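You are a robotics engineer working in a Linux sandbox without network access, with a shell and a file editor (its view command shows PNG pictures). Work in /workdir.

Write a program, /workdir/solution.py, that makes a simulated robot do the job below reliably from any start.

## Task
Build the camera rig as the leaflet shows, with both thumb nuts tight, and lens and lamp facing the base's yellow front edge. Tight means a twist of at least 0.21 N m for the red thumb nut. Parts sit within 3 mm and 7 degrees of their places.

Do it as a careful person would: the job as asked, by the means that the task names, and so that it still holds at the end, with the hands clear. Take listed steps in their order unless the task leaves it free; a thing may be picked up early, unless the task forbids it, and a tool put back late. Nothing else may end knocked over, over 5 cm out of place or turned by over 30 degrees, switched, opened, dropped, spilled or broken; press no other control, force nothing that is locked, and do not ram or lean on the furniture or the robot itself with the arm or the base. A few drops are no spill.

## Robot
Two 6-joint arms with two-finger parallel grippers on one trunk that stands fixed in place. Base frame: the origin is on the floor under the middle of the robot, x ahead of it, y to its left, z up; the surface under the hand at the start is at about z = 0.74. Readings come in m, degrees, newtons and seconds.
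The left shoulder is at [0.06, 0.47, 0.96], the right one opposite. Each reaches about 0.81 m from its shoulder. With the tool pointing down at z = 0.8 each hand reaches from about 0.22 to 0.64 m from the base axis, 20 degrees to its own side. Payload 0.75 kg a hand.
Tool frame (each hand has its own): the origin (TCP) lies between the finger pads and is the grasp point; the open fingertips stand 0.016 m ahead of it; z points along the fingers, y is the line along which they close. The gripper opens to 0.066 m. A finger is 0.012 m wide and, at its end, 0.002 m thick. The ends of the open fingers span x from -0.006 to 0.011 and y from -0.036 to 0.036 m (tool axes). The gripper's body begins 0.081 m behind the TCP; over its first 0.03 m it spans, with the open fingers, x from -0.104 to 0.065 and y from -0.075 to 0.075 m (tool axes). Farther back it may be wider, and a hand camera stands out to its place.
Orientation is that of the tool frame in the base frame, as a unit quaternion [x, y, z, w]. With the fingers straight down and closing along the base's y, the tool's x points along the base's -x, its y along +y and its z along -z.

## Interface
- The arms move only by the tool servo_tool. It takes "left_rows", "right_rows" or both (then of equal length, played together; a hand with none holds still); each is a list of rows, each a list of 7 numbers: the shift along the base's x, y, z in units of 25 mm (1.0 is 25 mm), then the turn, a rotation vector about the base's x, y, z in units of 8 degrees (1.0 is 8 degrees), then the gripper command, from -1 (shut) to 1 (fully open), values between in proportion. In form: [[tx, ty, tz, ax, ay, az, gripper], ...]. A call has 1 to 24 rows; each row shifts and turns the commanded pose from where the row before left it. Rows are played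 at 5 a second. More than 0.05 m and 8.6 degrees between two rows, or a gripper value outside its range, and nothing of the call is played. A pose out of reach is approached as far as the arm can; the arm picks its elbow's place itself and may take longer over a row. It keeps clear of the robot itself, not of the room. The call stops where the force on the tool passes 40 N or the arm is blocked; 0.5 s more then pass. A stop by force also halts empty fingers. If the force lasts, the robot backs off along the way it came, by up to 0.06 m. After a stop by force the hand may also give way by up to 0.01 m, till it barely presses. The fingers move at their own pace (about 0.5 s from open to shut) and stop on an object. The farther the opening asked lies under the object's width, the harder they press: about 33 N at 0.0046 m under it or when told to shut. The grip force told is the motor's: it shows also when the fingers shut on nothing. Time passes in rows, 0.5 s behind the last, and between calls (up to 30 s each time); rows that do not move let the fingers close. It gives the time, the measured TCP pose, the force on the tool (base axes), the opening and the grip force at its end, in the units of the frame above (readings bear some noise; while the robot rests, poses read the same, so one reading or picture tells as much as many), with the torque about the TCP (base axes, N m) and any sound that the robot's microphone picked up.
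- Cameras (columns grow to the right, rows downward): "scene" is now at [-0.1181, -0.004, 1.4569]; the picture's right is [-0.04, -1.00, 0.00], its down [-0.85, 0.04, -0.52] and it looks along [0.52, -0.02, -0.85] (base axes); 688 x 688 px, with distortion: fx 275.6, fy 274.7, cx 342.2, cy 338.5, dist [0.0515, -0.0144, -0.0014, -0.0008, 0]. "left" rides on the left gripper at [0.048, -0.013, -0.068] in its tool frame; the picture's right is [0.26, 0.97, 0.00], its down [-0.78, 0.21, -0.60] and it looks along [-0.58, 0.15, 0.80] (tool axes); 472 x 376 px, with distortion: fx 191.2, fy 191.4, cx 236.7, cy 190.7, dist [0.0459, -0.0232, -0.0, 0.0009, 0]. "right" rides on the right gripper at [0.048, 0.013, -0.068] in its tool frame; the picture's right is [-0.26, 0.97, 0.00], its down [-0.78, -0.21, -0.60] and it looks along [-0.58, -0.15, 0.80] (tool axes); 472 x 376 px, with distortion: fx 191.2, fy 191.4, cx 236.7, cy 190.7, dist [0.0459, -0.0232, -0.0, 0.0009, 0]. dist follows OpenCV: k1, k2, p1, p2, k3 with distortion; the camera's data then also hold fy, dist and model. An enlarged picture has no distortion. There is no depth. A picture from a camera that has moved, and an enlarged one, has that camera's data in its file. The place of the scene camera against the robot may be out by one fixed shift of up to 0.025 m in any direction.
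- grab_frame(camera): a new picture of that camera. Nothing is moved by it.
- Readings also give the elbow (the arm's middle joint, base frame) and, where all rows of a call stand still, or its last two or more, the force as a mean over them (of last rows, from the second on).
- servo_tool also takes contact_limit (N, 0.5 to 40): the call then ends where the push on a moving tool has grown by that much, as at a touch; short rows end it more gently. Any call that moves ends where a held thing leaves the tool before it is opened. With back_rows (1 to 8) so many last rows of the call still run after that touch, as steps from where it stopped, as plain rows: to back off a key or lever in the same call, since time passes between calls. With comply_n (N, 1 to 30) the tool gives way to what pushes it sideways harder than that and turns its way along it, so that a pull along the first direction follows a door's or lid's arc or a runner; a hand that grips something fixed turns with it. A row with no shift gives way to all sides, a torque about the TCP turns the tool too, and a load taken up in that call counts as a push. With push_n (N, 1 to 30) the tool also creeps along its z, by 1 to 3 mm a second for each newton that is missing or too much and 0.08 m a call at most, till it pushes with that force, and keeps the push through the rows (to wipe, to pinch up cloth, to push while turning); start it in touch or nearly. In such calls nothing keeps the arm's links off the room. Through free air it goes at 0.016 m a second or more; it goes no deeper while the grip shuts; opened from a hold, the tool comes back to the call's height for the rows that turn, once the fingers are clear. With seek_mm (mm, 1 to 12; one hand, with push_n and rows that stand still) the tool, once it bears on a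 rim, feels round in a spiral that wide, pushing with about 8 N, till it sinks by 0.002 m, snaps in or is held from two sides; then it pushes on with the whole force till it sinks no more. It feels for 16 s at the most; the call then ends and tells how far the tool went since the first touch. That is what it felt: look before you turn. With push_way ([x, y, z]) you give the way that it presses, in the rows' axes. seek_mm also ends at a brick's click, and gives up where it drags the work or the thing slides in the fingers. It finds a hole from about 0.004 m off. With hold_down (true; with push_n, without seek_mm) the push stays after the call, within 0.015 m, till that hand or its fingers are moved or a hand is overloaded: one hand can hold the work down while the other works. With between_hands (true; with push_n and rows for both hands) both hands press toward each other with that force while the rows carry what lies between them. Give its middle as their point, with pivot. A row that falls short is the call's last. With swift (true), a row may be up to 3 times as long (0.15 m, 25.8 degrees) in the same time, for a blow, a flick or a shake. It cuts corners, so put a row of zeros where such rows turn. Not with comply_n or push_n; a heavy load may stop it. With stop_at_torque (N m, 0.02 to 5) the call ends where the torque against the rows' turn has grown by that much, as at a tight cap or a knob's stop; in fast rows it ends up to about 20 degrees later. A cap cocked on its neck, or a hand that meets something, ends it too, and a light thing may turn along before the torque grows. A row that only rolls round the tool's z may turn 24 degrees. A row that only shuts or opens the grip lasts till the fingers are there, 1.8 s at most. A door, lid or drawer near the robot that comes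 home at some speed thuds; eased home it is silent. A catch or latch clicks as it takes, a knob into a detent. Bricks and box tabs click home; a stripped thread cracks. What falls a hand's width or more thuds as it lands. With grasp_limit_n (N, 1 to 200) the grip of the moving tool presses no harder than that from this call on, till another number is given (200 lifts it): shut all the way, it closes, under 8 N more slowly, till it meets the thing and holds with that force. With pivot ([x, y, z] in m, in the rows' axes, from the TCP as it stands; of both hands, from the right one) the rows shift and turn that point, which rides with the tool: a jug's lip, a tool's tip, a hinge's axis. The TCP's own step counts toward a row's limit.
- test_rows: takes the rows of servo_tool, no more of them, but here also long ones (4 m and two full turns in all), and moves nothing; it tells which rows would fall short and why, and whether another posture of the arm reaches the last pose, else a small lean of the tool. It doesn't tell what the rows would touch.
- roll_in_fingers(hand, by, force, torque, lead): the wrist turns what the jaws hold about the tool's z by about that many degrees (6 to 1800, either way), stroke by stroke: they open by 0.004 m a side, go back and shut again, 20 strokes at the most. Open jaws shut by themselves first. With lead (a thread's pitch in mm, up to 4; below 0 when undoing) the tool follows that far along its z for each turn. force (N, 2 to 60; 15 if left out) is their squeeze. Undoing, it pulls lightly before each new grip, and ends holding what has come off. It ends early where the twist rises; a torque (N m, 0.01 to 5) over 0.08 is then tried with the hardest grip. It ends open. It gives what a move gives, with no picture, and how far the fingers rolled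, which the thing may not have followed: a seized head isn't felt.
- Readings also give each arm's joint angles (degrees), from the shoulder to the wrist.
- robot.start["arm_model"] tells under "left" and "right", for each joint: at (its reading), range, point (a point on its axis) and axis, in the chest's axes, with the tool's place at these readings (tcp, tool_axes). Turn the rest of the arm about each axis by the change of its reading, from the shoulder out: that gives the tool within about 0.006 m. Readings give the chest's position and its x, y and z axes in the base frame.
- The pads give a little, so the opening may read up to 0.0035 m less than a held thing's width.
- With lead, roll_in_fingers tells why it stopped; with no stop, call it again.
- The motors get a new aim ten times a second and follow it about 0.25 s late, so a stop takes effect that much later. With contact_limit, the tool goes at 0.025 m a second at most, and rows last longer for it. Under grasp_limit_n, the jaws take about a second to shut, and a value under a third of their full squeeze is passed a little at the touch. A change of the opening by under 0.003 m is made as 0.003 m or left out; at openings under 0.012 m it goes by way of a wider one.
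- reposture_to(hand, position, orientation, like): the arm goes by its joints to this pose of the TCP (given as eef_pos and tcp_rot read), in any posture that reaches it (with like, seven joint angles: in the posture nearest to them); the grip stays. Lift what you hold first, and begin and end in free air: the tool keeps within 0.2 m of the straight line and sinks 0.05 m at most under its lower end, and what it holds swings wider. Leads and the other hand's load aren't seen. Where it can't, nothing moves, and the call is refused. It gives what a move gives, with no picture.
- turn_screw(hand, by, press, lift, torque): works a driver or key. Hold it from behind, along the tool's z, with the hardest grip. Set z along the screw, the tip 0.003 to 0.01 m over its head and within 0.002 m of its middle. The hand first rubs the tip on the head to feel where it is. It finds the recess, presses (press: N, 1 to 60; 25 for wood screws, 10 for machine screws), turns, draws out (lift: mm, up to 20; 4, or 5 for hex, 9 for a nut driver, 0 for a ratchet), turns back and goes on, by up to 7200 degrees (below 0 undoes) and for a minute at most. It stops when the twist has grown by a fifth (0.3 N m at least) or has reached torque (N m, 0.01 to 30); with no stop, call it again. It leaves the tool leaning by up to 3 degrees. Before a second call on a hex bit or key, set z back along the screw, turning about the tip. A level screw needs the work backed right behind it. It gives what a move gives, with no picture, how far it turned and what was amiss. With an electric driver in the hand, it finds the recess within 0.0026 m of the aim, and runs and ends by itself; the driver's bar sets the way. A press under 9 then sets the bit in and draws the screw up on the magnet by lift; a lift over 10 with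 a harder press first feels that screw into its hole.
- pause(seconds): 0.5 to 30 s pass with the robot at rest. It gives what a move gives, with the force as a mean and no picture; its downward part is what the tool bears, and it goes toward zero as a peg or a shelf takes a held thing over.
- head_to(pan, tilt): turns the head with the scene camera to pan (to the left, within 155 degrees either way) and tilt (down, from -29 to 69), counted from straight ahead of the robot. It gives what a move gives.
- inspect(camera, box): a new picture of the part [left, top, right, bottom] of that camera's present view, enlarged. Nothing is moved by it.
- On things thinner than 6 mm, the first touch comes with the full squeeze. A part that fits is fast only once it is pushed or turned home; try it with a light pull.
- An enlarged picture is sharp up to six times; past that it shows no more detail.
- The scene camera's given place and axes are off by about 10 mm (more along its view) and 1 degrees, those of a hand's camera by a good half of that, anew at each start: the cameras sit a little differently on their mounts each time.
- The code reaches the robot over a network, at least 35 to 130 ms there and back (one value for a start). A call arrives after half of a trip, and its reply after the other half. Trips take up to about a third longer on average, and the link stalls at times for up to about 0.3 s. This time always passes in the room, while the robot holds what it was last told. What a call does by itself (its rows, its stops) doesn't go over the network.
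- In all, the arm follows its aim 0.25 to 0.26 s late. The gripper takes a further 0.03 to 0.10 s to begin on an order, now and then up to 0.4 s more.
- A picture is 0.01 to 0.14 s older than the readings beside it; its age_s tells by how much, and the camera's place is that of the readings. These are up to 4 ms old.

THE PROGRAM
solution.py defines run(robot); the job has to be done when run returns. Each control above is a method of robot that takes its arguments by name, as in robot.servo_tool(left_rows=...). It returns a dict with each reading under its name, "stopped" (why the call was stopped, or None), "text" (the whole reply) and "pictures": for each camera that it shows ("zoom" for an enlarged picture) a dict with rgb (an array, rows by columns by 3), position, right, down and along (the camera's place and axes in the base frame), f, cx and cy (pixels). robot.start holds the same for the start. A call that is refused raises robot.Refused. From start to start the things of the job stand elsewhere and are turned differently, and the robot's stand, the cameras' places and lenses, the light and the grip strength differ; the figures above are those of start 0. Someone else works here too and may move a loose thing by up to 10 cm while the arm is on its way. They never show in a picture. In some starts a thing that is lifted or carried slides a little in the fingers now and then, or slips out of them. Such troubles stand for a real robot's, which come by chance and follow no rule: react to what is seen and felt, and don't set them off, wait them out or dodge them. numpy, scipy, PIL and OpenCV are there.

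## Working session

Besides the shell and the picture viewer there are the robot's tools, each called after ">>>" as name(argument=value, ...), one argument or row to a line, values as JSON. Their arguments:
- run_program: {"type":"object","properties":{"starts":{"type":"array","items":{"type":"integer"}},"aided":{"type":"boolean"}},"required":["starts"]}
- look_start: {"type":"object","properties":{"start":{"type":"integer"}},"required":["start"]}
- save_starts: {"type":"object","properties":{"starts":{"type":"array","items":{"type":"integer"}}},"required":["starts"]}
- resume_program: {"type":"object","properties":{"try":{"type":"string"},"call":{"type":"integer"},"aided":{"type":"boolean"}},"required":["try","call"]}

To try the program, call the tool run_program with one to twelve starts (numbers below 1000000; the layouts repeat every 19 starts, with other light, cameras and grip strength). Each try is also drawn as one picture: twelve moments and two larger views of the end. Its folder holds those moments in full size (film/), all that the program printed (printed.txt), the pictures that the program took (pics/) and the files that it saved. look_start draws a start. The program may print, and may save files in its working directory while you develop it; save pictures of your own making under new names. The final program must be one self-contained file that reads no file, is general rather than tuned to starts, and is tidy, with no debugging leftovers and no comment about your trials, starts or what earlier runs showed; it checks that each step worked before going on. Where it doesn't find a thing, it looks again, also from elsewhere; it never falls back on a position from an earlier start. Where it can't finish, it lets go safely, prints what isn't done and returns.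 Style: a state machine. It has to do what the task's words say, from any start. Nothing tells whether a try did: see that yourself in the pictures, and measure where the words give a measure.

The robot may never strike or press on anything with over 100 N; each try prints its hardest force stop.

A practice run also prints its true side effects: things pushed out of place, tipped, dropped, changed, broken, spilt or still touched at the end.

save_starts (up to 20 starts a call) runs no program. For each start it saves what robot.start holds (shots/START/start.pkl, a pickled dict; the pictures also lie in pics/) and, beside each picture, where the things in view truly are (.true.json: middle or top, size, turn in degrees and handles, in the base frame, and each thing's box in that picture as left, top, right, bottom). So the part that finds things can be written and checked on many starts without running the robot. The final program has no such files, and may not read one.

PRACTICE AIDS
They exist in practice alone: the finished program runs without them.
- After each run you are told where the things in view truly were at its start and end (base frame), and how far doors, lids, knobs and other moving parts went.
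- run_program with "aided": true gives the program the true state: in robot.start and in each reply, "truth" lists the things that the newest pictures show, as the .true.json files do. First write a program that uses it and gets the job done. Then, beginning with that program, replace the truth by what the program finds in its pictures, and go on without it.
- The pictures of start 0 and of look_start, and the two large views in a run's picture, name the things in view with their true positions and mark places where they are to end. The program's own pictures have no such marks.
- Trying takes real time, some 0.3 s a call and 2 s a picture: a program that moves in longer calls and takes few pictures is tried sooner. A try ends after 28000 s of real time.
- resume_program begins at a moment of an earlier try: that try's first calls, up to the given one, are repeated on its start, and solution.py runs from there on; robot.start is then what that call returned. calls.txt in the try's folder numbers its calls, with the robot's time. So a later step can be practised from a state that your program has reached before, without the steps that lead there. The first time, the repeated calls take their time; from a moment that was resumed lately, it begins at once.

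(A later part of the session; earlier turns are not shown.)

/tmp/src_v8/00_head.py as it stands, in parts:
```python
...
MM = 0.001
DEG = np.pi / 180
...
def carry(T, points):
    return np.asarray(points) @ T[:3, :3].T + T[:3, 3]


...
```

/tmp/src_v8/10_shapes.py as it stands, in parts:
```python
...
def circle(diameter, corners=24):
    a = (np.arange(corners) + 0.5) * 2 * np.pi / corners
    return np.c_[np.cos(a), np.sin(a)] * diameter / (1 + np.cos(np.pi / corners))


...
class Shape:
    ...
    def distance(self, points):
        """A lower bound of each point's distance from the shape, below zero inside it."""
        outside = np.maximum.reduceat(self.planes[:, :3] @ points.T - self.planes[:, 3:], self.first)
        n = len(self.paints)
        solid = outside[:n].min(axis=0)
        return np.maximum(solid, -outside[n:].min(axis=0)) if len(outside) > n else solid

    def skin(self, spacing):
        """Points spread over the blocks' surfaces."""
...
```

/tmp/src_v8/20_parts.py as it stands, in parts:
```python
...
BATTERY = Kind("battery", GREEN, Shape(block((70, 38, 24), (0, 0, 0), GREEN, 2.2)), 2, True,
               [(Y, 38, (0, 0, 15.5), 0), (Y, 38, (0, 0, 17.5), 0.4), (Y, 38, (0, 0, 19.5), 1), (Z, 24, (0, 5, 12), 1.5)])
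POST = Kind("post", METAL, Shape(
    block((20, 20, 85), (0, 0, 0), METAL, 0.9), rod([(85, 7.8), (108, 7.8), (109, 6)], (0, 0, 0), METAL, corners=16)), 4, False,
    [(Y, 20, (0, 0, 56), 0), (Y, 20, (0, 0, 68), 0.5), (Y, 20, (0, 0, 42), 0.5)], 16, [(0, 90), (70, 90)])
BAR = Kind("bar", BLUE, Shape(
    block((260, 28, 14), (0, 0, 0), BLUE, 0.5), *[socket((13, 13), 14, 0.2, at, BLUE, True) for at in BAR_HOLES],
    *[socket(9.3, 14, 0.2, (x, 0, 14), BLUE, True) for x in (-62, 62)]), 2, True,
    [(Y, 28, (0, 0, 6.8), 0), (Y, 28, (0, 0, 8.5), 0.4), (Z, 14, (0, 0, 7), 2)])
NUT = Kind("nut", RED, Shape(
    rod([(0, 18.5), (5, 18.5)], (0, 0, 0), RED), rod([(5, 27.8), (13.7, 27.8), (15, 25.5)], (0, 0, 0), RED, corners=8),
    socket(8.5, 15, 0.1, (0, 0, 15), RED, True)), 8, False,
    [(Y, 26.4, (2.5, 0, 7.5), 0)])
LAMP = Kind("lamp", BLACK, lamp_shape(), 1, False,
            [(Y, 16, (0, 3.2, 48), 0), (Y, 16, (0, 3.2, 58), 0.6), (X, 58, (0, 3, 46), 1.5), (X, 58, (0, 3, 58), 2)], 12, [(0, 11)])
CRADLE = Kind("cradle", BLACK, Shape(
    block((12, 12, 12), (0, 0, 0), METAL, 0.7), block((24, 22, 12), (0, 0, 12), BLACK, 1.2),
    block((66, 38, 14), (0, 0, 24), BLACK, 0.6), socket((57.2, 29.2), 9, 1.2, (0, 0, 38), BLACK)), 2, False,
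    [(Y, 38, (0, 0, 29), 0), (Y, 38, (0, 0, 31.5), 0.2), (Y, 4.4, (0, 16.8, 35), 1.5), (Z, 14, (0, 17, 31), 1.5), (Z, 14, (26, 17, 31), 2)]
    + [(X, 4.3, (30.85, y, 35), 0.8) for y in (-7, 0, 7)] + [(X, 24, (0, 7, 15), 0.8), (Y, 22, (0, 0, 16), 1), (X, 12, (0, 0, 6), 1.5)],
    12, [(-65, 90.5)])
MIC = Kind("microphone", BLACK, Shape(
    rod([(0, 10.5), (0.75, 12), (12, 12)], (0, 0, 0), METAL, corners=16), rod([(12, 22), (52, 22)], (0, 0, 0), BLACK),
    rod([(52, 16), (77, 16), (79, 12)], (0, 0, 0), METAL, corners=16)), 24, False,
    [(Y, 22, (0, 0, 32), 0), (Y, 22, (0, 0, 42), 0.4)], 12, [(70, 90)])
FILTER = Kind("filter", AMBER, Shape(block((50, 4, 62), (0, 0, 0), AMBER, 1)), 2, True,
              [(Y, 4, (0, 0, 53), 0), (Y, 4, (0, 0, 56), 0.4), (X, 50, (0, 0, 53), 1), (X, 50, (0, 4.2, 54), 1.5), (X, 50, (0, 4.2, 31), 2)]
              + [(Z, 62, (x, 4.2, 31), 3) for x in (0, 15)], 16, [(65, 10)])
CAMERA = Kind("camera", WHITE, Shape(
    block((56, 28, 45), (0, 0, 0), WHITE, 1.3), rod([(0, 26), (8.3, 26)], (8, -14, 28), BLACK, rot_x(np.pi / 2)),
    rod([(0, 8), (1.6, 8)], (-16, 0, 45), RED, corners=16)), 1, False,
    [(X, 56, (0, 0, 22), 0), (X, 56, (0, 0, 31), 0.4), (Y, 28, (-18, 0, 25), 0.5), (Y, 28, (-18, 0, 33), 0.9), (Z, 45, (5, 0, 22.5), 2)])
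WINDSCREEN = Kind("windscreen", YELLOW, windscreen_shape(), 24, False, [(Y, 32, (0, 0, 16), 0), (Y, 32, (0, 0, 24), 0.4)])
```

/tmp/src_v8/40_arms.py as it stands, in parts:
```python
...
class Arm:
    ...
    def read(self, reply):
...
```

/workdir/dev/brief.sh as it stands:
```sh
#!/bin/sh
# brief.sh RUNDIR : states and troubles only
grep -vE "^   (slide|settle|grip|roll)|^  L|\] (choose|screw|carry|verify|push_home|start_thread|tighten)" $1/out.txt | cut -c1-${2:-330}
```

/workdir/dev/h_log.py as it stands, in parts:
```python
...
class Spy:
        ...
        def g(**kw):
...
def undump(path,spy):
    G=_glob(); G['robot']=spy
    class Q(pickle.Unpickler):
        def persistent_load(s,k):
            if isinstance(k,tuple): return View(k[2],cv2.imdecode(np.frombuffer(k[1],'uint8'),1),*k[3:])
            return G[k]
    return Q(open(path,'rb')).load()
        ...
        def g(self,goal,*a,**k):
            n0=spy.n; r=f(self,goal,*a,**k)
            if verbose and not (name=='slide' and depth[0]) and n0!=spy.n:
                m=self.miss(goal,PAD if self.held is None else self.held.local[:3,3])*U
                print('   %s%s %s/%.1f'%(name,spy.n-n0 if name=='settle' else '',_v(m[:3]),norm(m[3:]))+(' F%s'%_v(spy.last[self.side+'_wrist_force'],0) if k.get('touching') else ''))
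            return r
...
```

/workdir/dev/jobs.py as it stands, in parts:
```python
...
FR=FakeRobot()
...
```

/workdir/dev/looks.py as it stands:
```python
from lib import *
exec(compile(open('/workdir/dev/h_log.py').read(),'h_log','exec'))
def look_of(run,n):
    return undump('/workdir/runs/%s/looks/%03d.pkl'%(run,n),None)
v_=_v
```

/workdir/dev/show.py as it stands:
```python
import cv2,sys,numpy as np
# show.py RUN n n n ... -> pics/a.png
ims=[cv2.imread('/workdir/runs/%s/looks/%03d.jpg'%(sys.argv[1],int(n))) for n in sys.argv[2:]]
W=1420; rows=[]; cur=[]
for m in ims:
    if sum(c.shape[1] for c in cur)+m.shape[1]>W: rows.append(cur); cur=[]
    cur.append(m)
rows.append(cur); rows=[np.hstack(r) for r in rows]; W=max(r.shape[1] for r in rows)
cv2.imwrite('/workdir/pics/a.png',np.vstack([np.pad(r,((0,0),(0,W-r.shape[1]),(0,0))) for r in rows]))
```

View /workdir/runs/030_start96/film.png

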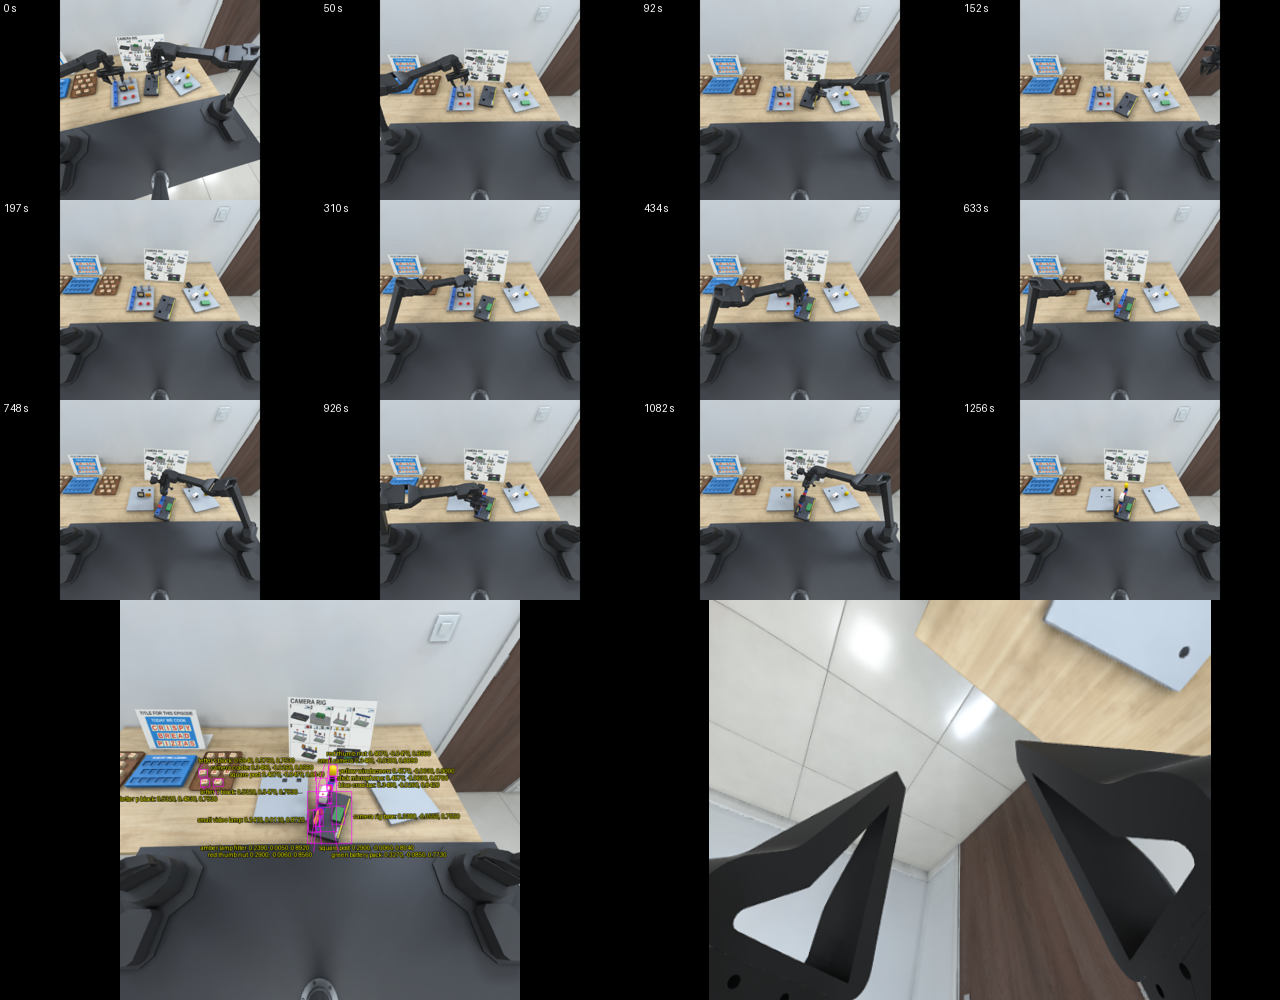

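```bash
cd /workdir/dev && cat > t1.py <<'EOF'
from jobs import *
import re
R=collections.defaultdict(list)
for f in sorted(glob.glob('/workdir/runs/02[78]*/out.txt')+glob.glob('/workdir/runs/03*/out.txt')):
    t=open(f).read()
    if 'The rig is built' not in t or 'FORCED' in t: continue
    seen={}
    for n,name in re.findall(r'#(\d+)\] (choose|tighten)',t):
        try: job=undump(os.path.dirname(f)+'/ck/%s.pkl'%n,FR)[0]
        except Exception as e: continue
        B=job.bench; k=sum(p.done for p in B.parts)+.5*(name=='tighten')
        if k>=4 and k not in seen:
            y=lambda p:(np.arctan2(p.local[1,0],p.local[0,0])/DEG)
            seen[k]=1; R[k].append(np.r_[(B.bar.local-B.bar.seat)[:2,3]/MM,y(B.bar),y(B.posts[0]),y(B.posts[1])])
np.set_printoptions(precision=2,suppress=True)
for k in sorted(R): print(k,len(R[k]),np.mean(R[k],0),np.std(R[k],0))
EOF
python3 t1.py; cd ..; cat src/40_arms.py | sed -n 1,306p
```

```text
4.0 18 [ 0.62  0.29 -0.    0.07 -0.03] [ 0.7   0.56  0.19  0.21  0.18]
4.5 18 [-0.22 -0.08  0.08  0.01 -0.02] [ 0.26  0.44  0.32  0.04  0.16]
5.0 18 [-0.28 -0.28 -0.08 -0.22 -0.19] [ 0.46  0.45  0.4   0.22  0.15]
5.5 18 [-0.01  0.02  0.33 -0.06 -0.03] [ 0.28  0.27  0.32  0.08  0.05]
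6.0 18 [-0.43  0.07  0.44 -0.17 -0.34] [ 0.52  0.42  0.34  0.29  0.29]
7.0 18 [-0.21  0.27  0.47 -0.15 -0.27] [ 0.4   0.34  0.3   0.19  0.34]
8.0 18 [-0.23  0.24  0.4  -0.18 -0.37] [ 0.37  0.38  0.34  0.25  0.29]
9.0 18 [-0.17  0.31  0.36 -0.23 -0.39] [ 0.29  0.36  0.34  0.21  0.38]
10.0 18 [-0.26  0.3   0.39 -0.1  -0.24] [ 0.27  0.29  0.37  0.21  0.33]
11.0 18 [-0.23  0.28  0.39 -0.13 -0.33] [ 0.3   0.3   0.38  0.21  0.25]
12.0 18 [-0.24  0.29  0.36 -0.13 -0.27] [ 0.36  0.28  0.37  0.2   0.31]


# ---------------------------------------------------------------- arms

UPPER_ARM, FOREARM, WRIST = np.array([0.06, 0, 0.3]), 0.3, 0.2
JOINT_LOW = np.array([-170, -95, 27, -165, 12, -170]) * DEG
JOINT_HIGH = np.array([170, 67, 165, 165, 122, 170]) * DEG
STIFFNESS = np.array([72, 240, 200, 55, 120, 20])
WIDEST = 0.066
PAD = np.array([2.5, 0, 11]) * MM


def finger_shapes(side):
    """A finger's pointed end and its root; side is 1 or -1 along the tool's y."""
    def level(z, back, front, inner, outer):
        outline = np.array([[front, outer], [back, outer], [back, inner], [front, inner]]) * [1, side]
        return z, outline[::side]
    end = Piece([level(-33.4, -18.1, 18.2, 4.3, 22.9), level(15.5, -1.6, 8.7, 0, 0.6)], BLACK)
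    root = Piece([level(-66, -19, 26, 7, 25), level(-58, -22, 29, 6.5, 25), level(-48, -21, 27, 5, 25),
                  level(-33, -18.5, 19, 3.8, 23.5)], BLACK)
    return Shape(end), Shape(root, block((32, 19, 16), (2, 16 * side, -82), BLACK))


FINGERS = {side: finger_shapes(side) for side in (-1, 1)}
PALM = Shape(block((48, 150, 30), (2, 0, -111), BLACK), block((64, 56, 110), (-4, 0, -222), BLACK),
             block((54, 48, 52), (-78, 0, -143), BLACK), block((30, 30, 25), (-42, 0, -135), BLACK),
             block((24, 30, 12), (36, 0, -90), BLACK))
HAND_CAMERA = Shape(block((18, 18, 20), (0, 0, -18), BLACK))
LINK = Shape(block((56, 60, 330), (0, 0, -15), BLACK))


def forward(q):
    """The tool's pose, from the shoulder, at these joint angles (one set, or a stack of them)."""
    q = np.moveaxis(np.asarray(q), -1, 0)
    upper = rot_z(q[0]) @ rot_y(q[1])
    fore = upper @ rot_y(q[2])
    R = fore @ rot_z(q[3]) @ rot_y(q[4]) @ rot_z(q[5])
    return pose(upper @ UPPER_ARM + FOREARM * fore[..., 2] + WRIST * R[..., 2], R)


def backward(T):
    """The joint angles for a pose from the shoulder; out of reach, the arm is stretched toward it."""
    R = T[..., :3, :3]
    x, y, z = np.moveaxis(T[..., :3, 3] - WRIST * R[..., 2], -1, 0)
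    upper, crook, out = norm(UPPER_ARM), np.arctan2(UPPER_ARM[0], UPPER_ARM[2]), np.hypot(x, y)
    bend = np.arccos(np.clip((out ** 2 + z ** 2 - upper ** 2 - FOREARM ** 2) / (2 * upper * FOREARM), -1, 1))
    pan = np.arctan2(y, x)
    lean = np.arctan2(out, z) - np.arctan2(FOREARM * np.sin(bend), upper + FOREARM * np.cos(bend)) - crook
    M = np.swapaxes(rot_z(pan) @ rot_y(lean + bend + crook), -1, -2) @ R
    return np.stack([pan, lean, bend + crook, np.arctan2(M[..., 1, 2], M[..., 0, 2]),
                     np.arccos(np.clip(M[..., 2, 2], -1, 1)), np.arctan2(M[..., 2, 1], -M[..., 2, 0])], axis=-1)


def jacobian(q):
    """How the tool shifts and turns with each joint."""
    T, moved = forward(q), forward(q + 1e-5 * np.eye(6))
    return np.c_[moved[:, :3, 3] - T[:3, 3], rot_log(moved[:, :3, :3] @ T[:3, :3].T)].T / 1e-5


def leeway(q):
    """How far the joint that is nearest to the end of its useful range is from it."""
    return np.minimum(q - JOINT_LOW, JOINT_HIGH - q).min(axis=-1)


def camera_pose(picture):
    u, _, v = np.linalg.svd(np.c_[picture["right"], picture["down"], picture["along"]])
    return pose(picture["position"], u @ v)


class Lost(Exception):
    """A check has failed; the job goes back to looking."""


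class Stopped(Lost):
    """The robot has ended a move by itself."""


class Arm:
    """One arm: it allows for the play of its joints and learns by sight where its hand truly is.

    q is what the motors read and aim is what they are told. error holds the joints' offsets, the
    shoulder's shift against the table, and a small rest that holds only near the present posture.
    """

    LOCAL_DOUBT = np.r_[[1.0 * MM] * 3, [0.3 * DEG] * 3]

    def __init__(self, robot, side):
        self.robot, self.side = robot, side
        self.shoulder = np.array(robot.start["arm_model"][side]["point"][1]) + robot.start["chest position"]
        self.hand = Body("hand", PALM)
        self.fingers = [Body("finger", FINGERS[s][0], parent=self.hand) for s in (-1, 1)]
        self.camera = Body(side, HAND_CAMERA, parent=self.hand)
        self.links = [Body("link", LINK), Body("link", LINK)]
        roots = [Body("root", FINGERS[s][1], parent=finger) for s, finger in zip((-1, 1), self.fingers)]
        self.bodies = [self.hand, self.camera] + self.fingers + roots + self.links
        self.error = np.zeros(15)
        self.doubt = np.diag(np.r_[np.array([1.2, 0.6, 0.6, 2, 1.5, 2.5]) * DEG, 0.02, 0.02, 0.003, self.LOCAL_DOUBT] ** 2)
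        self.lag = np.c_[np.zeros(6), [0.3, 0.26, 0.2, 0.1, 0.08, 0.2], [0, 2.3, 1.9, 0, 1.9, 0]] * DEG
        self.lag_doubt = np.tile(np.diag([0.1, 0.06, 1.0]) ** 2 * DEG ** 2, (6, 1, 1))
        self.q, self.opening, self.held = None, WIDEST, None
        self.read(robot.start)
        self.aim, self.aim_known = self.q.copy(), False
        self.mount = inv(shifted(forward(self.q), self.shoulder)) @ camera_pose(robot.start["pictures"][side])
        self.camera.local = self.mount

    # What is known of the arm

    def read(self, reply):
        self.angles = list(reply[self.side + "_joint angles"])
        q = np.delete(self.angles, 2) * DEG
        q *= [-1, 1, 1, -1, 1, -1] if self.side == "left" else 1
        if self.q is not None:
            keep = np.r_[np.ones(9), np.full(6, np.exp(-norm(q - self.q) / 0.8))]
            self.error *= keep
            self.doubt = self.doubt * np.outer(keep, keep) + np.diag((1 - keep ** 2) * np.r_[np.zeros(9), self.LOCAL_DOUBT] ** 2)
        self.q, self.width, self.twist = q, reply[self.side + "_width"], reply[self.side + "_wrist_torque"][2]
        for side, finger in zip((-1, 1), self.fingers):
            finger.local = pose((0, side * self.width / 2, 0))
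        R = Rotation.from_quat(reply[self.side + "_tcp_rot"]).as_matrix()
        self.read_pose(pose(reply[self.side + "_eef_pos"], R), 0.03 * DEG)

    def read_pose(self, T, doubt):
        """Sharpens the joint angles, which may be out by doubt, with a reading of the tool's pose."""
        scale = np.r_[[0.1 * MM] * 3, [0.04 * DEG] * 3]
        J = jacobian(self.q) / scale[:, None]
        miss = difference(shifted(T, -self.shoulder), forward(self.q)) / scale
        self.q = self.q + np.linalg.solve(J.T @ J + np.eye(6) / doubt ** 2, J.T @ miss)
        self.place_bodies()

    def place_bodies(self):
        self.hand.local = self.pose_at(self.q)
        q, shoulder = self.q + self.error[:6], self.shoulder + self.error[6:9]
        upper = rot_z(q[0]) @ rot_y(q[1])
        self.links[0].local = pose(shoulder, upper)
        self.links[1].local = pose(shoulder + upper @ UPPER_ARM, upper @ rot_y(q[2]))

    def pose_at(self, q):
        """Where the hand truly is when the motors read q."""
        T = forward(q + self.error[:6])
        return pose(T[..., :3, 3] + self.shoulder + self.error[6:9] + self.error[9:12], rot_exp(self.error[12:]) @ T[..., :3, :3])

    def joints_for(self, T):
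        p = T[..., :3, 3] - self.shoulder - self.error[6:9] - self.error[9:12]
        return backward(pose(p, rot_exp(-self.error[12:]) @ T[..., :3, :3])) - self.error[:6]

    def prior(self):
        self.doubt[9:, 9:] += np.diag((0.3 * self.LOCAL_DOUBT) ** 2)
        J = self._effect()
        return Prior(self.hand, covariance=J @ self.doubt @ J.T)

    def learn(self, covariance):
        """Takes in the pose that a fit has given the hand."""
        J, seen = self._effect(), self.hand.local
        before = J @ self.doubt @ J.T
        gain = self.doubt @ J.T @ np.linalg.inv(before)
        self.doubt = self.doubt - gain @ (before - covariance) @ gain.T
        for _ in range(3):
            self.error = self.error + gain @ difference(seen, self.pose_at(self.q))
        self.place_bodies()

    def _effect(self):
        return np.c_[jacobian(self.q + self.error[:6]), np.eye(6, 3), np.eye(6)]

    # Moving

    def drive(self, path, touching=False, **options):
        """Plays joint angles, one set for each row. A joint that has next to no way to go keeps its aim."""
        steps = np.diff(np.vstack([self.q, path]), axis=0)
        moving = np.abs(path - self.q).max(axis=0) > 0.04 * DEG
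        causes = np.array([self._lag_causes(q, step) for q, step in zip(path, steps)])
        aims = np.where(moving, path + dot(causes, self.lag), self.aim)
        if len(path) > 1:
            aims = np.vstack([np.where(moving, aims[0] - steps[0], self.aim), aims])
        self.play(np.vstack([aims, aims[-1]]), **options)
        self.lag_doubt[:, 0, 0] += (0.04 * DEG) ** 2 + (0.002 * norm(steps.sum(axis=0))) ** 2
        if not touching:
            spread = dot(self.lag_doubt, causes[-1][:, None])
            gain = spread * (moving / (dot(spread, causes[-1]) + (0.08 * DEG) ** 2))[:, None]
            self.lag += gain * np.clip(self.aim - self.q - dot(causes[-1], self.lag), -0.7 * DEG, 0.7 * DEG)[:, None]
            self.lag[:, 1] = np.clip(self.lag[:, 1], 0.03 * DEG, 0.6 * DEG)
            self.lag_doubt -= gain[:, :, None] * spread[:, None]

    @staticmethod
    def _lag_causes(q, step):
        """A joint rests behind its aim by a drift, by a play that grows with its load, and by the hand's weight."""
        J = jacobian(q)
        lever = J[2] + np.cross(J[3:].T, forward(q)[:3, :3] @ [-0.02, 0, -0.11])[:, 2]
        return np.c_[np.ones(6), np.sign(step) * (1 + 4 * np.abs(lever)), lever]

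    def slack_aim(self):
        """The aim that holds the arm where it is, with no push."""
        return self.q + dot(self._lag_causes(self.q, np.zeros(6)), self.lag)

    def play(self, aims, **options):
        poses = forward(np.vstack([self.aim, aims]))
        rows = []
        for before, after in zip(poses, poses[1:]):
            step = difference(after, before)
            count = int(max(norm(step[:3]) / 0.048, norm(step[3:]) / (8.4 * DEG))) + 1
            rows += [np.r_[step[:3] / 0.025 / count, step[3:] / (8 * DEG) / count, self.opening / 0.033 - 1].tolist()] * count
        for first in range(0, len(rows), 24):
            reply = self.robot.servo_tool(**{self.side + "_rows": rows[first:first + 24]}, **options)
            self.read(reply)
            if reply["stopped"]:
                self.aim, self.aim_known = self.slack_aim(), False
                self.lag_doubt[:, 0, 0] += (0.6 * DEG) ** 2
                raise Stopped(f"the {self.side} arm was stopped: {reply['stopped']}")
            if "out of reach" in reply["text"]:
                self.regain_aim()
                raise Stopped(f"the {self.side} arm cannot reach there")
        self.aim = aims[-1].copy()

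    def regain_aim(self):
        """Sets the aim outright, after the robot has moved it by itself."""
        self.lag[:, 0] = 0
        self.aim, self.aim_known = self.slack_aim(), False
        T = shifted(forward(self.aim), self.shoulder)
        with contextlib.suppress(self.robot.Refused):
            self.read(self.robot.reposture_to(hand=self.side, position=T[:3, 3].tolist(), like=self.angles,
                                              orientation=Rotation.from_matrix(T[:3, :3]).as_quat().tolist()))
            self.aim_known = True

    def swing(self, way):
        """Goes through these joint angles at a brisk pace, easing in and out."""
        way = np.vstack([self.q, way])
        poses = forward(way)
        steps = np.array([difference(b, a) for a, b in zip(poses, poses[1:])])
        rows = np.max([norm(steps[:, :3]) / 0.03, norm(steps[:, 3:]) / (6 * DEG), np.abs(np.diff(way, axis=0)).max(axis=1) / (7 * DEG)], axis=0)
        clock = np.r_[0, np.cumsum(rows + 1e-6)]
        count = int(clock[-1]) + 3
        speed = np.minimum(np.minimum(np.arange(1, count + 1), np.arange(count, 0, -1) - 0.5), 2.5)
        marks = clock[-1] * np.cumsum(speed) / speed.sum()
        self.drive(np.array([np.interp(marks, clock, joint) for joint in way.T]).T)

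    def slide(self, goal, pace=0.012, **options):
        """Takes the hand along a straight line, by pace metres a row."""
        start = self.hand.pose
        step = difference(goal, start)
        count = int(max(norm(step[:3]), 0.15 * norm(step[3:])) / pace) + 1
        path = self.joints_for(np.array([nudged(start, step * (k + 1) / count) for k in range(count)]))
        if leeway(path).min() < -9 * DEG or np.abs(np.diff(np.vstack([self.q, path]), axis=0)).max() > 40 * DEG:
            raise Lost(f"the {self.side} arm cannot reach there")
        self.drive(path, **options)

    def withdraw(self, goal):
        """Goes a short way toward the goal, as far as the joints let it."""
        self.drive(np.linspace(self.q, np.clip(self.joints_for(goal), JOINT_LOW - 5 * DEG, JOINT_HIGH + 5 * DEG), 9)[1:], touching=True)

    def miss(self, goal, point):
        """How far a point of the hand's frame has to shift, and the hand to turn, to be at the goal."""
        return np.r_[carry(goal, point) - carry(self.hand.pose, point), difference(goal, self.hand.pose)[3:]]

    def dipped(self, q, point, drop):
        """The joint angles at which a point of the hand is lower by drop. Only the shoulder bends, so the way is a sure one."""
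        step = np.array([0, 0.01, 0, 0, 0, 0])
        return q + step * drop / (carry(self.pose_at(q), point) - carry(self.pose_at(q + step), point))[2]

    def dip(self, point, drop):
        self.drive(np.linspace(self.q, self.dipped(self.q, point, drop), int(drop / 0.003) + 2)[1:], touching=True)

    def settle(self, goal, point, tolerance, tries=5):
        """Brings the hand to the goal. The last bit is left to the wrist, whose steps are the finest."""
        for _ in range(tries):
            miss = self.miss(goal, point) / tolerance
            if np.abs(miss).max() < 1:
                return
            J = jacobian(self.q + self.error[:6])[:, 3:]
            J[:3] += np.cross(J[3:].T, self.hand.pose[:3, :3] @ point).T
            J /= tolerance[:, None]
            turn = np.linalg.lstsq(J, miss, rcond=None)[0]
            if np.abs(miss - J @ turn).max() < 0.8:
                self.drive((self.q + np.r_[0, 0, 0, turn])[None])
            else:
                self.slide(goal)

    def tow(self, goals):
        """Pulls a heavy thing through these poses of the hand, leading by as much as the arm trails.

        The hand bears some of the weight, which eases the pull.
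        """
        path, easing = self.joints_for(goals), self.joints_for(shifted(goals, 0.008 * UP))
        lead, end = self.aim - self.q, goals[-1, :3, 3]
        way = unit(end - goals[0, :3, 3])
        for k in list(range(1, len(path), 2)) + [-1] * 4:
            if (end - self.hand.pose[:3, 3]) @ way < 4 * MM:
                break
            try:
                self.play(np.linspace(self.aim, easing[k] + lead, 6)[1:])
            except Stopped:
                return
            lead = np.clip(lead + 0.6 * (path[k] - self.q), -6 * DEG, 6 * DEG)

    def press(self, force, point):
        """Aims so that a point of the hand pushes straight down with this force; at zero, the arm is relaxed."""
        load = -force * np.r_[UP, np.cross(self.hand.pose[:3, :3] @ point, UP)]
        aim = self.slack_aim() + load @ jacobian(self.q) / STIFFNESS
        self.play(np.linspace(self.aim, aim, 4)[[1, 2, 3, 3]])

    def roll(self, angle, **options):
        """Turns the last joint alone, to this angle."""
        count = int(abs(angle - self.aim[5]) / (8 * DEG)) + 1
        self.play(np.linspace(self.aim, np.r_[self.aim[:5], angle], count + 1)[1:], **options)

    def set_fingers(self, opening, **options):
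        self.opening = min(opening, WIDEST)
        self.play(np.tile(self.aim, (3, 1)), **options)
```

```bash
cd /workdir && dev/brief.sh runs/030_start95 160 | sed -n '/pick lamp/,$p' | head -60; echo; grep -n -B12 -A22 "windscreen is not" runs/030_start99/out.txt | grep -vE "   (slide|settle)" | cut -c1-150
```

```text
[889 #611] pick lamp left w16 c0.6 14>14 via [28 -13 74]
[921 #635] lay_down 
   dip 13.1 went[0.8 2.6 -9.5] F[-5 11 4]
  recapture lamp rivals 0+36 moved 0.0 (5.2s)
the lamp is not where it should be
[938 #655] recover 
 survey S3 tray+1 lamp moved 97 cradle+1 microphone+1 windscreen+3 (2s)
 final bat 0.60/1.5/1 pos 0.55/0.5/2 pos 0.57/0.7/0 bar 0.64/0.6/0 nut 0.60/0.5/0 nut 0.60/0.7/1
[958 #667] pick lamp right w58 c1.8 15>15 via [30 -16 75]
[1008 #687] lay_down 
   dip 10.6 went[-1.6 -2.4 -7.5] F[-2 -2 7]
[1020 #699] pick lamp right w58 c4.7 30^>60 via [28 -13 81]
[1073 #720] lay_down 
   dip 10.3 went[-4.2 -2.1 -7.2] F[1 -1 4]
[1084 #732] pick lamp right w58 c4.4 59>30^ via [36 -18 75]
[1118 #751] lay_down 
   dip 11.3 went[-3.3 -4.2 -7.8] F[-1 -1 4]
[1129 #763] pick lamp right w50 c4.8 14^>75 via [40 -57 77]
[1188 #785] lay_down 
   dip 8.2 went[-1.0 1.7 -5.0] F[-1 1 5]
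[1200 #798] pick lamp right w50 c6.6 44^>89
[1232 #821] insert 
   dip 13.2 went[-0.7 -1.4 -10.6] F[-4 -1 1] off[0.7 -0.7 7.6]
[1247 #840] pick cradle right w38 c0.0 0>0
  recapture cradle rivals 1+0 moved 0.4 (0.1s)
[1277 #863] insert 
   dip 15.4 went[-1.9 -2.6 -17.0] F[-0 -1 2] off[-0.5 -1.0 3.4]
[1289 #878] pick microphone right w22 c0.2 15>15 via [44 -55 75]
  recapture microphone rivals 1+0 moved 0.2 (0.1s)
[1338 #900] lay_down 
   dip 9.4 went[-4.2 0.9 -6.1] F[-2 -0 5]
[1350 #913] pick microphone right w22 c2.3 30^>60
[1377 #932] insert 
   dip 14.7 went[-1.1 -2.5 -14.2] F[-1 -1 1] off[-0.5 -1.4 5.5]
[1392 #951] pick filter left w4 c2.0 44>44
  recapture base rivals 0+36 moved 0.0 (0.3s)
[1429 #974] insert 
   dip 13.5 went[-1.3 1.6 -16.9] F[-2 6 -1] off[-1.3 0.6 33.6]
[1447 #994] pick camera right w28 c0.5 0>0
[1484 #1020] insert 
   dip 14.2 went[-0.5 -1.3 -13.0] F[-2 -2 -0] off[-1.0 -1.1 3.3]
[1501 #1041] pick windscreen right w32 c0.0 0>0
  recapture windscreen rivals 3+0 moved 0.3 (0.2s)
[1550 #1066] insert 
   dip 15.2 went[0.6 -1.2 -14.8] F[-1 -3 0] off[1.0 -0.4 20.4]
[1565 #1084] check 
 final bat 0.60/1.5/1 pos 0.60/0.2/2 pos 0.52/0.4/0 bar 0.59/0.5/1 nut 0.60/0.2/0 nut 0.60/0.6/1 lam 0.60/0.9/1 cra 0.50/1.0/1 mic 0.60/0.4/1 fil 0.60/0.5/1 cam
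[1574 #1087] finish 
[1577 #1089] report 
The rig is built.
VERDICT base [0.365, -0.005, 0.755] 157.0 | batt[-1.2 -0.9 0.0] y-180 t0 | post[0.3 0.3 -0.5] y176 t0 | post[0.3 -0.3 -0.5] y178 t0 | bar[1.4 -0.1 0.0] y0 t0 | 
END t=1577 calls=1090 cpu=233

406-[1036 #700] push_home 
408-  L115 ag0.73 h0.2/0.1 s0.66 f0.58 d1.2/1.8 off[-0.1 -0.4 1.7]/1.8 E[-1 -0 2] t0
409-   grip 42.1 0N
411-[1044 #707] verify 
412-  L116 ag0.73 h0.4/0.1 s0.79 f0.72 d1.0/2.4 off[-0.5 -0.1 0.7]/0.8 E[-1 0 1] t0
413-[1044 #710] choose 
414-[1044 #710] pick windscreen right w32 c0.0 0>0
415-  L117 ag0.19 h0.0/0.0 s0.00 f0.01 d0.0/0.0 E[-99 -31 1] t0
416-  recapture windscreen rivals 2+36 moved 0.0 (0.9s)
417-  L118 ag0.19 h0.0/0.0 s0.00 f0.01 d0.0/0.0 E[-99 -31 1] t0
418:the windscreen is not where it should be
419-[1057 #714] recover 
420-   grip 46.3 0N
421-   grip 46.3 0N
422- survey S2 tray+1 tray+1 windscreen moved 95 windscreen+2 (1s)
423- final bat 0.60/1.0/1 pos 0.51/0.2/0 pos 0.60/0.4/2 bar 0.61/1.1/1 nut 0.60/0.4/0 nut 0.60/0.5/1 lam 0.61/0.4/1 cra 0.60/0.2/0 mic 0.60/0.3/1 fil 
424-[1070 #724] choose 
425-[1070 #724] pick windscreen right w32 c0.0 0>0
426-  L119 ag0.70 h1.1/0.2 s0.77 f0.64 d0.7/0.4 E[-9 -5 1] t0
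427-  recapture windscreen rivals 2+0 moved 0.5 (0.2s)
428-  L120 ag0.71 h0.1/0.0 s0.77 f0.65 d0.1/0.1 E[-9 -5 1] t0
430-  L121 ag0.73 h0.3/0.1 s0.78 f0.71 d0.2/0.4 E[-9 -5 1] t0
433-  L122 ag0.75 h0.3/0.1 s0.79 f0.73 d0.1/0.2 E[-9 -6 1] t0
435-   grip 30.2 10N
437-  L123 ag0.72 h0.3/0.1 s0.77 f0.65 d0.4/0.5 E[-9 -5 1] t0
438-[1096 #744] carry 
439-  L124 ag0.75 h0.6/0.1 s0.79 f0.71 d0.6/0.7 off[0.7 0.3 47.2]/0.7 E[-2 2 0] t1
440-[1110 #750] insert 
```

```bash
cd /workdir && sed -n '/#611\] pick lamp/,/#667\] pick/p' runs/030_start95/out.txt | cut -c1-150; N=$(sed -n '/#635\] lay_down/,/#655\] recover/p' runs/030_start95/out.txt | grep -oE "^  L[0-9]+" | tr -d ' L' | tr '\n' ' '); python3 dev/show.py 030_start95 $N
```

```text
[889 #611] pick lamp left w16 c0.6 14>14 via [28 -13 74]
  L96 ag0.71 h1.8/0.2 s0.83 f0.71 d1.2/0.3 E[3 -0 0] t0
   slide [0.8 1.1 0.7]/0.4
  L97 ag0.68 h0.8/0.1 s0.80 f0.48 d0.7/0.2 E[4 4 -0] t0
   settle4 [0.9 0.4 -0.7]/0.4
   slide [0.4 -0.5 0.0]/0.5
  L98 ag0.70 h0.5/0.1 s0.81 f0.67 d0.5/0.2 E[3 1 0] t0
   settle2 [0.2 -0.4 -0.6]/0.3
   grip 15.3 20N
   slide [0.9 0.3 0.9]/0.1
  L99 ag0.69 h0.8/0.0 s0.76 f0.54 d0.5/0.2 E[4 3 1] t0
[914 #630] carry 
  L100 ag0.69 h1.8/0.4 s0.78 f0.71 d0.3/0.2 E[-1 0 -0] t2
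[921 #635] lay_down 
   slide [1.5 4.2 0.5]/1.2
  L101 ag0.68 h0.9/0.4 s0.78 f0.67 d0.2/0.3 E[-2 -0 2] t2
   settle3 [0.8 0.5 2.6]/0.1
   settle3 [-0.3 1.8 -1.1]/0.6
  L102 ag0.66 h0.2/0.1 s0.77 f0.72 d0.1/0.1 E[-1 -0 1] t1
   settle1 [-0.4 -0.3 -0.8]/0.2
   dip 13.1 went[0.8 2.6 -9.5] F[-5 11 4]
   grip 30.3 0N
   slide [-2.1 0.4 0.4]/0.3
  L103 ag0.40 h0.0/0.0 s0.02 f0.03 d0.0/0.0 E[-37 3 23] t90
  recapture lamp rivals 0+36 moved 0.0 (5.2s)
  L104 ag0.40 h0.0/0.0 s0.02 f0.03 d0.0/0.0 E[-37 3 23] t90
the lamp is not where it should be
[938 #655] recover 
   grip 30.3 0N
   grip 30.3 0N
 survey S3 tray+1 lamp moved 97 cradle+1 microphone+1 windscreen+3 (2s)
 final bat 0.60/1.5/1 pos 0.55/0.5/2 pos 0.57/0.7/0 bar 0.64/0.6/0 nut 0.60/0.5/0 nut 0.60/0.7/1
[958 #667] choose 
[958 #667] pick lamp right w58 c1.8 15>15 via [30 -16 75]
```

View /workdir/pics/a.png

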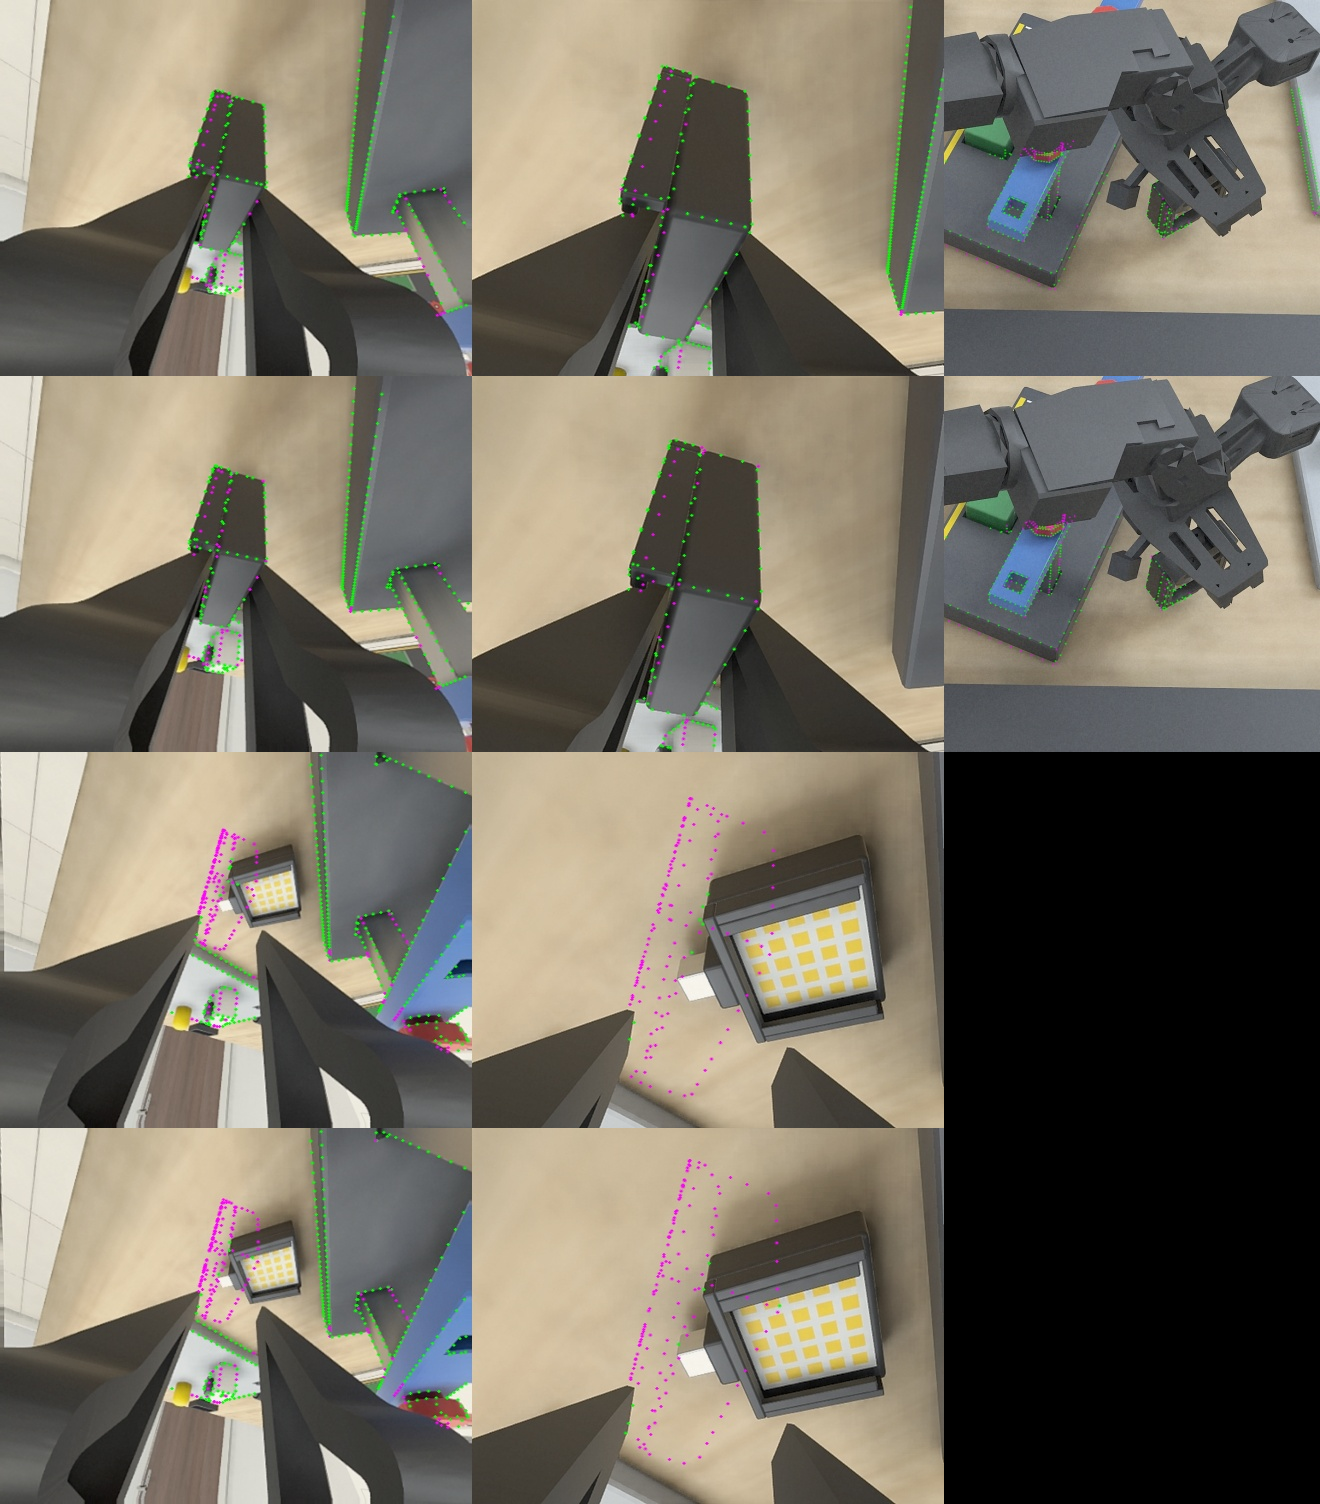

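```bash
cd /workdir && python3 - <<'EOF'
import re,glob,collections
C=collections.defaultdict(list)
for f in sorted(glob.glob('runs/02[3-9]*/out.txt')+glob.glob('runs/03*/out.txt')):
    t=open(f).read()
    for m in re.finditer(r'\] pick (\w+) (\w+) (w\d+) \S+ (\S+) via (\[.*\])\n((?:.*\n)*?)(?=\[\d+ #\d+\] (?:pick|search|finish))',t):
        b=m[6]
        if 'lay_down' not in b or 'FORCED' in b: continue
        after=b.split('lay_down')[-1]; ts=re.findall(r'E\[([^\]]*)\] t(\d+)',after.split('dip')[0]); te=re.findall(r'E\[([^\]]*)\] t(\d+)',after.split('dip')[-1])
        if ts and te: C[m[1],int(round(int(ts[-1][1])/10)*10)].append(f[14:16]+('' if abs(int(ts[-1][1])-int(te[-1][1]))<12 else '!t%s'%te[-1][1])+('L' if 'not where' in after else ''))
for k in sorted(C): print(k,' '.join(C[k]))
EOF
cd dev; python3 - <<'EOF'
from jobs import *
for k in (BATTERY,POST,BAR,NUT,LAMP,CRADLE,MIC,FILTER,CAMERA,WINDSCREEN):
    s=k.shape; g=np.mgrid[[slice(a+.0004,b,.001) for a,b in zip(s.low,s.high)]].reshape(3,-1).T; w=g[s.distance(g)<0].mean(0); out=[]
    for r in k.rests:
        P=carry(r[0],s.corners); c=carry(r[0],w); feet=P[P[:,2]<.0003,:2]-c[:2]
        out.append('%s %d/%d'%(v_(r[0][2,:3],1),r[2]/DEG,np.arctan2((feet@circle(2,360).T).max(0).min(),c[2])/DEG))
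    print(k.name,v_(w*1000),v_(k.skin.mean(0)*1000),*out)
EOF
```

```text
('bar', 10) 90
('battery', 0) 72
('camera', 0) 70
('cradle', 40) 60 69 79 90 98
('cradle', 60) 65 73 78 83 84 97
('cradle', 90) 88
('filter', 90) 73 91
('lamp', 0) 95!t90L
('lamp', 90) 91 91 91 91 95 95 95
('lamp', 180) 95
('microphone', 90) 76 95
('nut', 0) 60 62 63 64 66 67 70 71 73 74 75 75 76 78 82 83 85 90 92 93 94 95 96 98
('post', 0) 75 90
('post', 90) 90
battery [-0.1 -0.1 11.9] [0.0 0.0 12.0] [0.0 0.0 -1.0] 61/57 [0.0 -1.0 0.0] 44/32 [-1.0 0.0 0.0] 24/18
post [-0.1 -0.1 44.2] [0.0 0.0 47.4] [0.0 -1.0 0.0] 59/45 [0.0 0.0 1.0] 14/12 [0.0 0.0 -1.0] 2/2
bar [-0.1 -0.1 6.9] [0.0 0.0 7.0] [0.0 0.0 1.0] 79/65 [0.0 -1.0 0.0] 66/29 [-1.0 0.0 0.0] 4/3
nut [0.0 0.0 8.6] [0.0 0.0 7.5] [0.0 0.0 -1.0] 59/62 [0.0 0.0 1.0] 51/46 [-1.0 0.0 0.0] 14/15
lamp [-0.3 1.5 41.2] [0.0 -0.9 39.3] [0.0 -1.0 0.0] 64/65 [0.0 1.0 0.0] 63/56 [1.0 0.0 0.0] 28/18 [-1.0 0.0 0.0] 28/18 [0.0 0.3 -1.0] 17/3 [0.0 0.0 -1.0] 12/12 [0.7 0.0 0.8] 16/12 [-0.7 0.0 0.8] 16/13 [0.0 0.0 1.0] 9/6
cradle [-0.1 -0.1 24.9] [0.0 0.0 26.8] [0.0 0.0 -1.0] 62/55 [0.0 -0.9 0.5] 35/26 [0.0 -1.0 0.0] 25/3 [0.7 0.0 0.7] 27/23 [0.0 0.0 1.0] 14/13 [1.0 0.0 0.0] 11/1
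microphone [0.0 0.0 38.6] [0.0 0.0 39.2] [-0.3 -1.0 0.0] 11/8 [0.0 0.0 1.0] 7/7 [0.0 0.0 -1.0] 8/8
filter [-0.1 -0.1 30.9] [0.0 0.1 31.0] [0.0 -1.0 0.0] 86/85 [-1.0 0.0 0.0] 17/4 [0.0 0.0 -1.0] 7/3
camera [0.3 -1.4 22.8] [0.7 -2.2 23.5] [0.0 -1.0 0.0] 58/55 [0.0 1.0 0.0] 12/10 [0.2 1.0 0.1] 6/6 [0.0 0.9 0.5] 3/0 [0.0 0.0 -1.0] 16/15 [0.0 0.0 1.0] 36/29 [0.0 0.4 -0.9] 9/-2 [-1.0 0.0 0.0] 30/24 [-0.8 0.6 0.0] 2/2 [1.0 0.0 0.0] 29/24
windscreen [0.0 0.0 21.2] [0.0 0.0 18.9] [-0.3 -1.0 0.0] 10/7 [0.0 0.0 1.0] 33/30 [0.0 0.0 -1.0] 9/10
```

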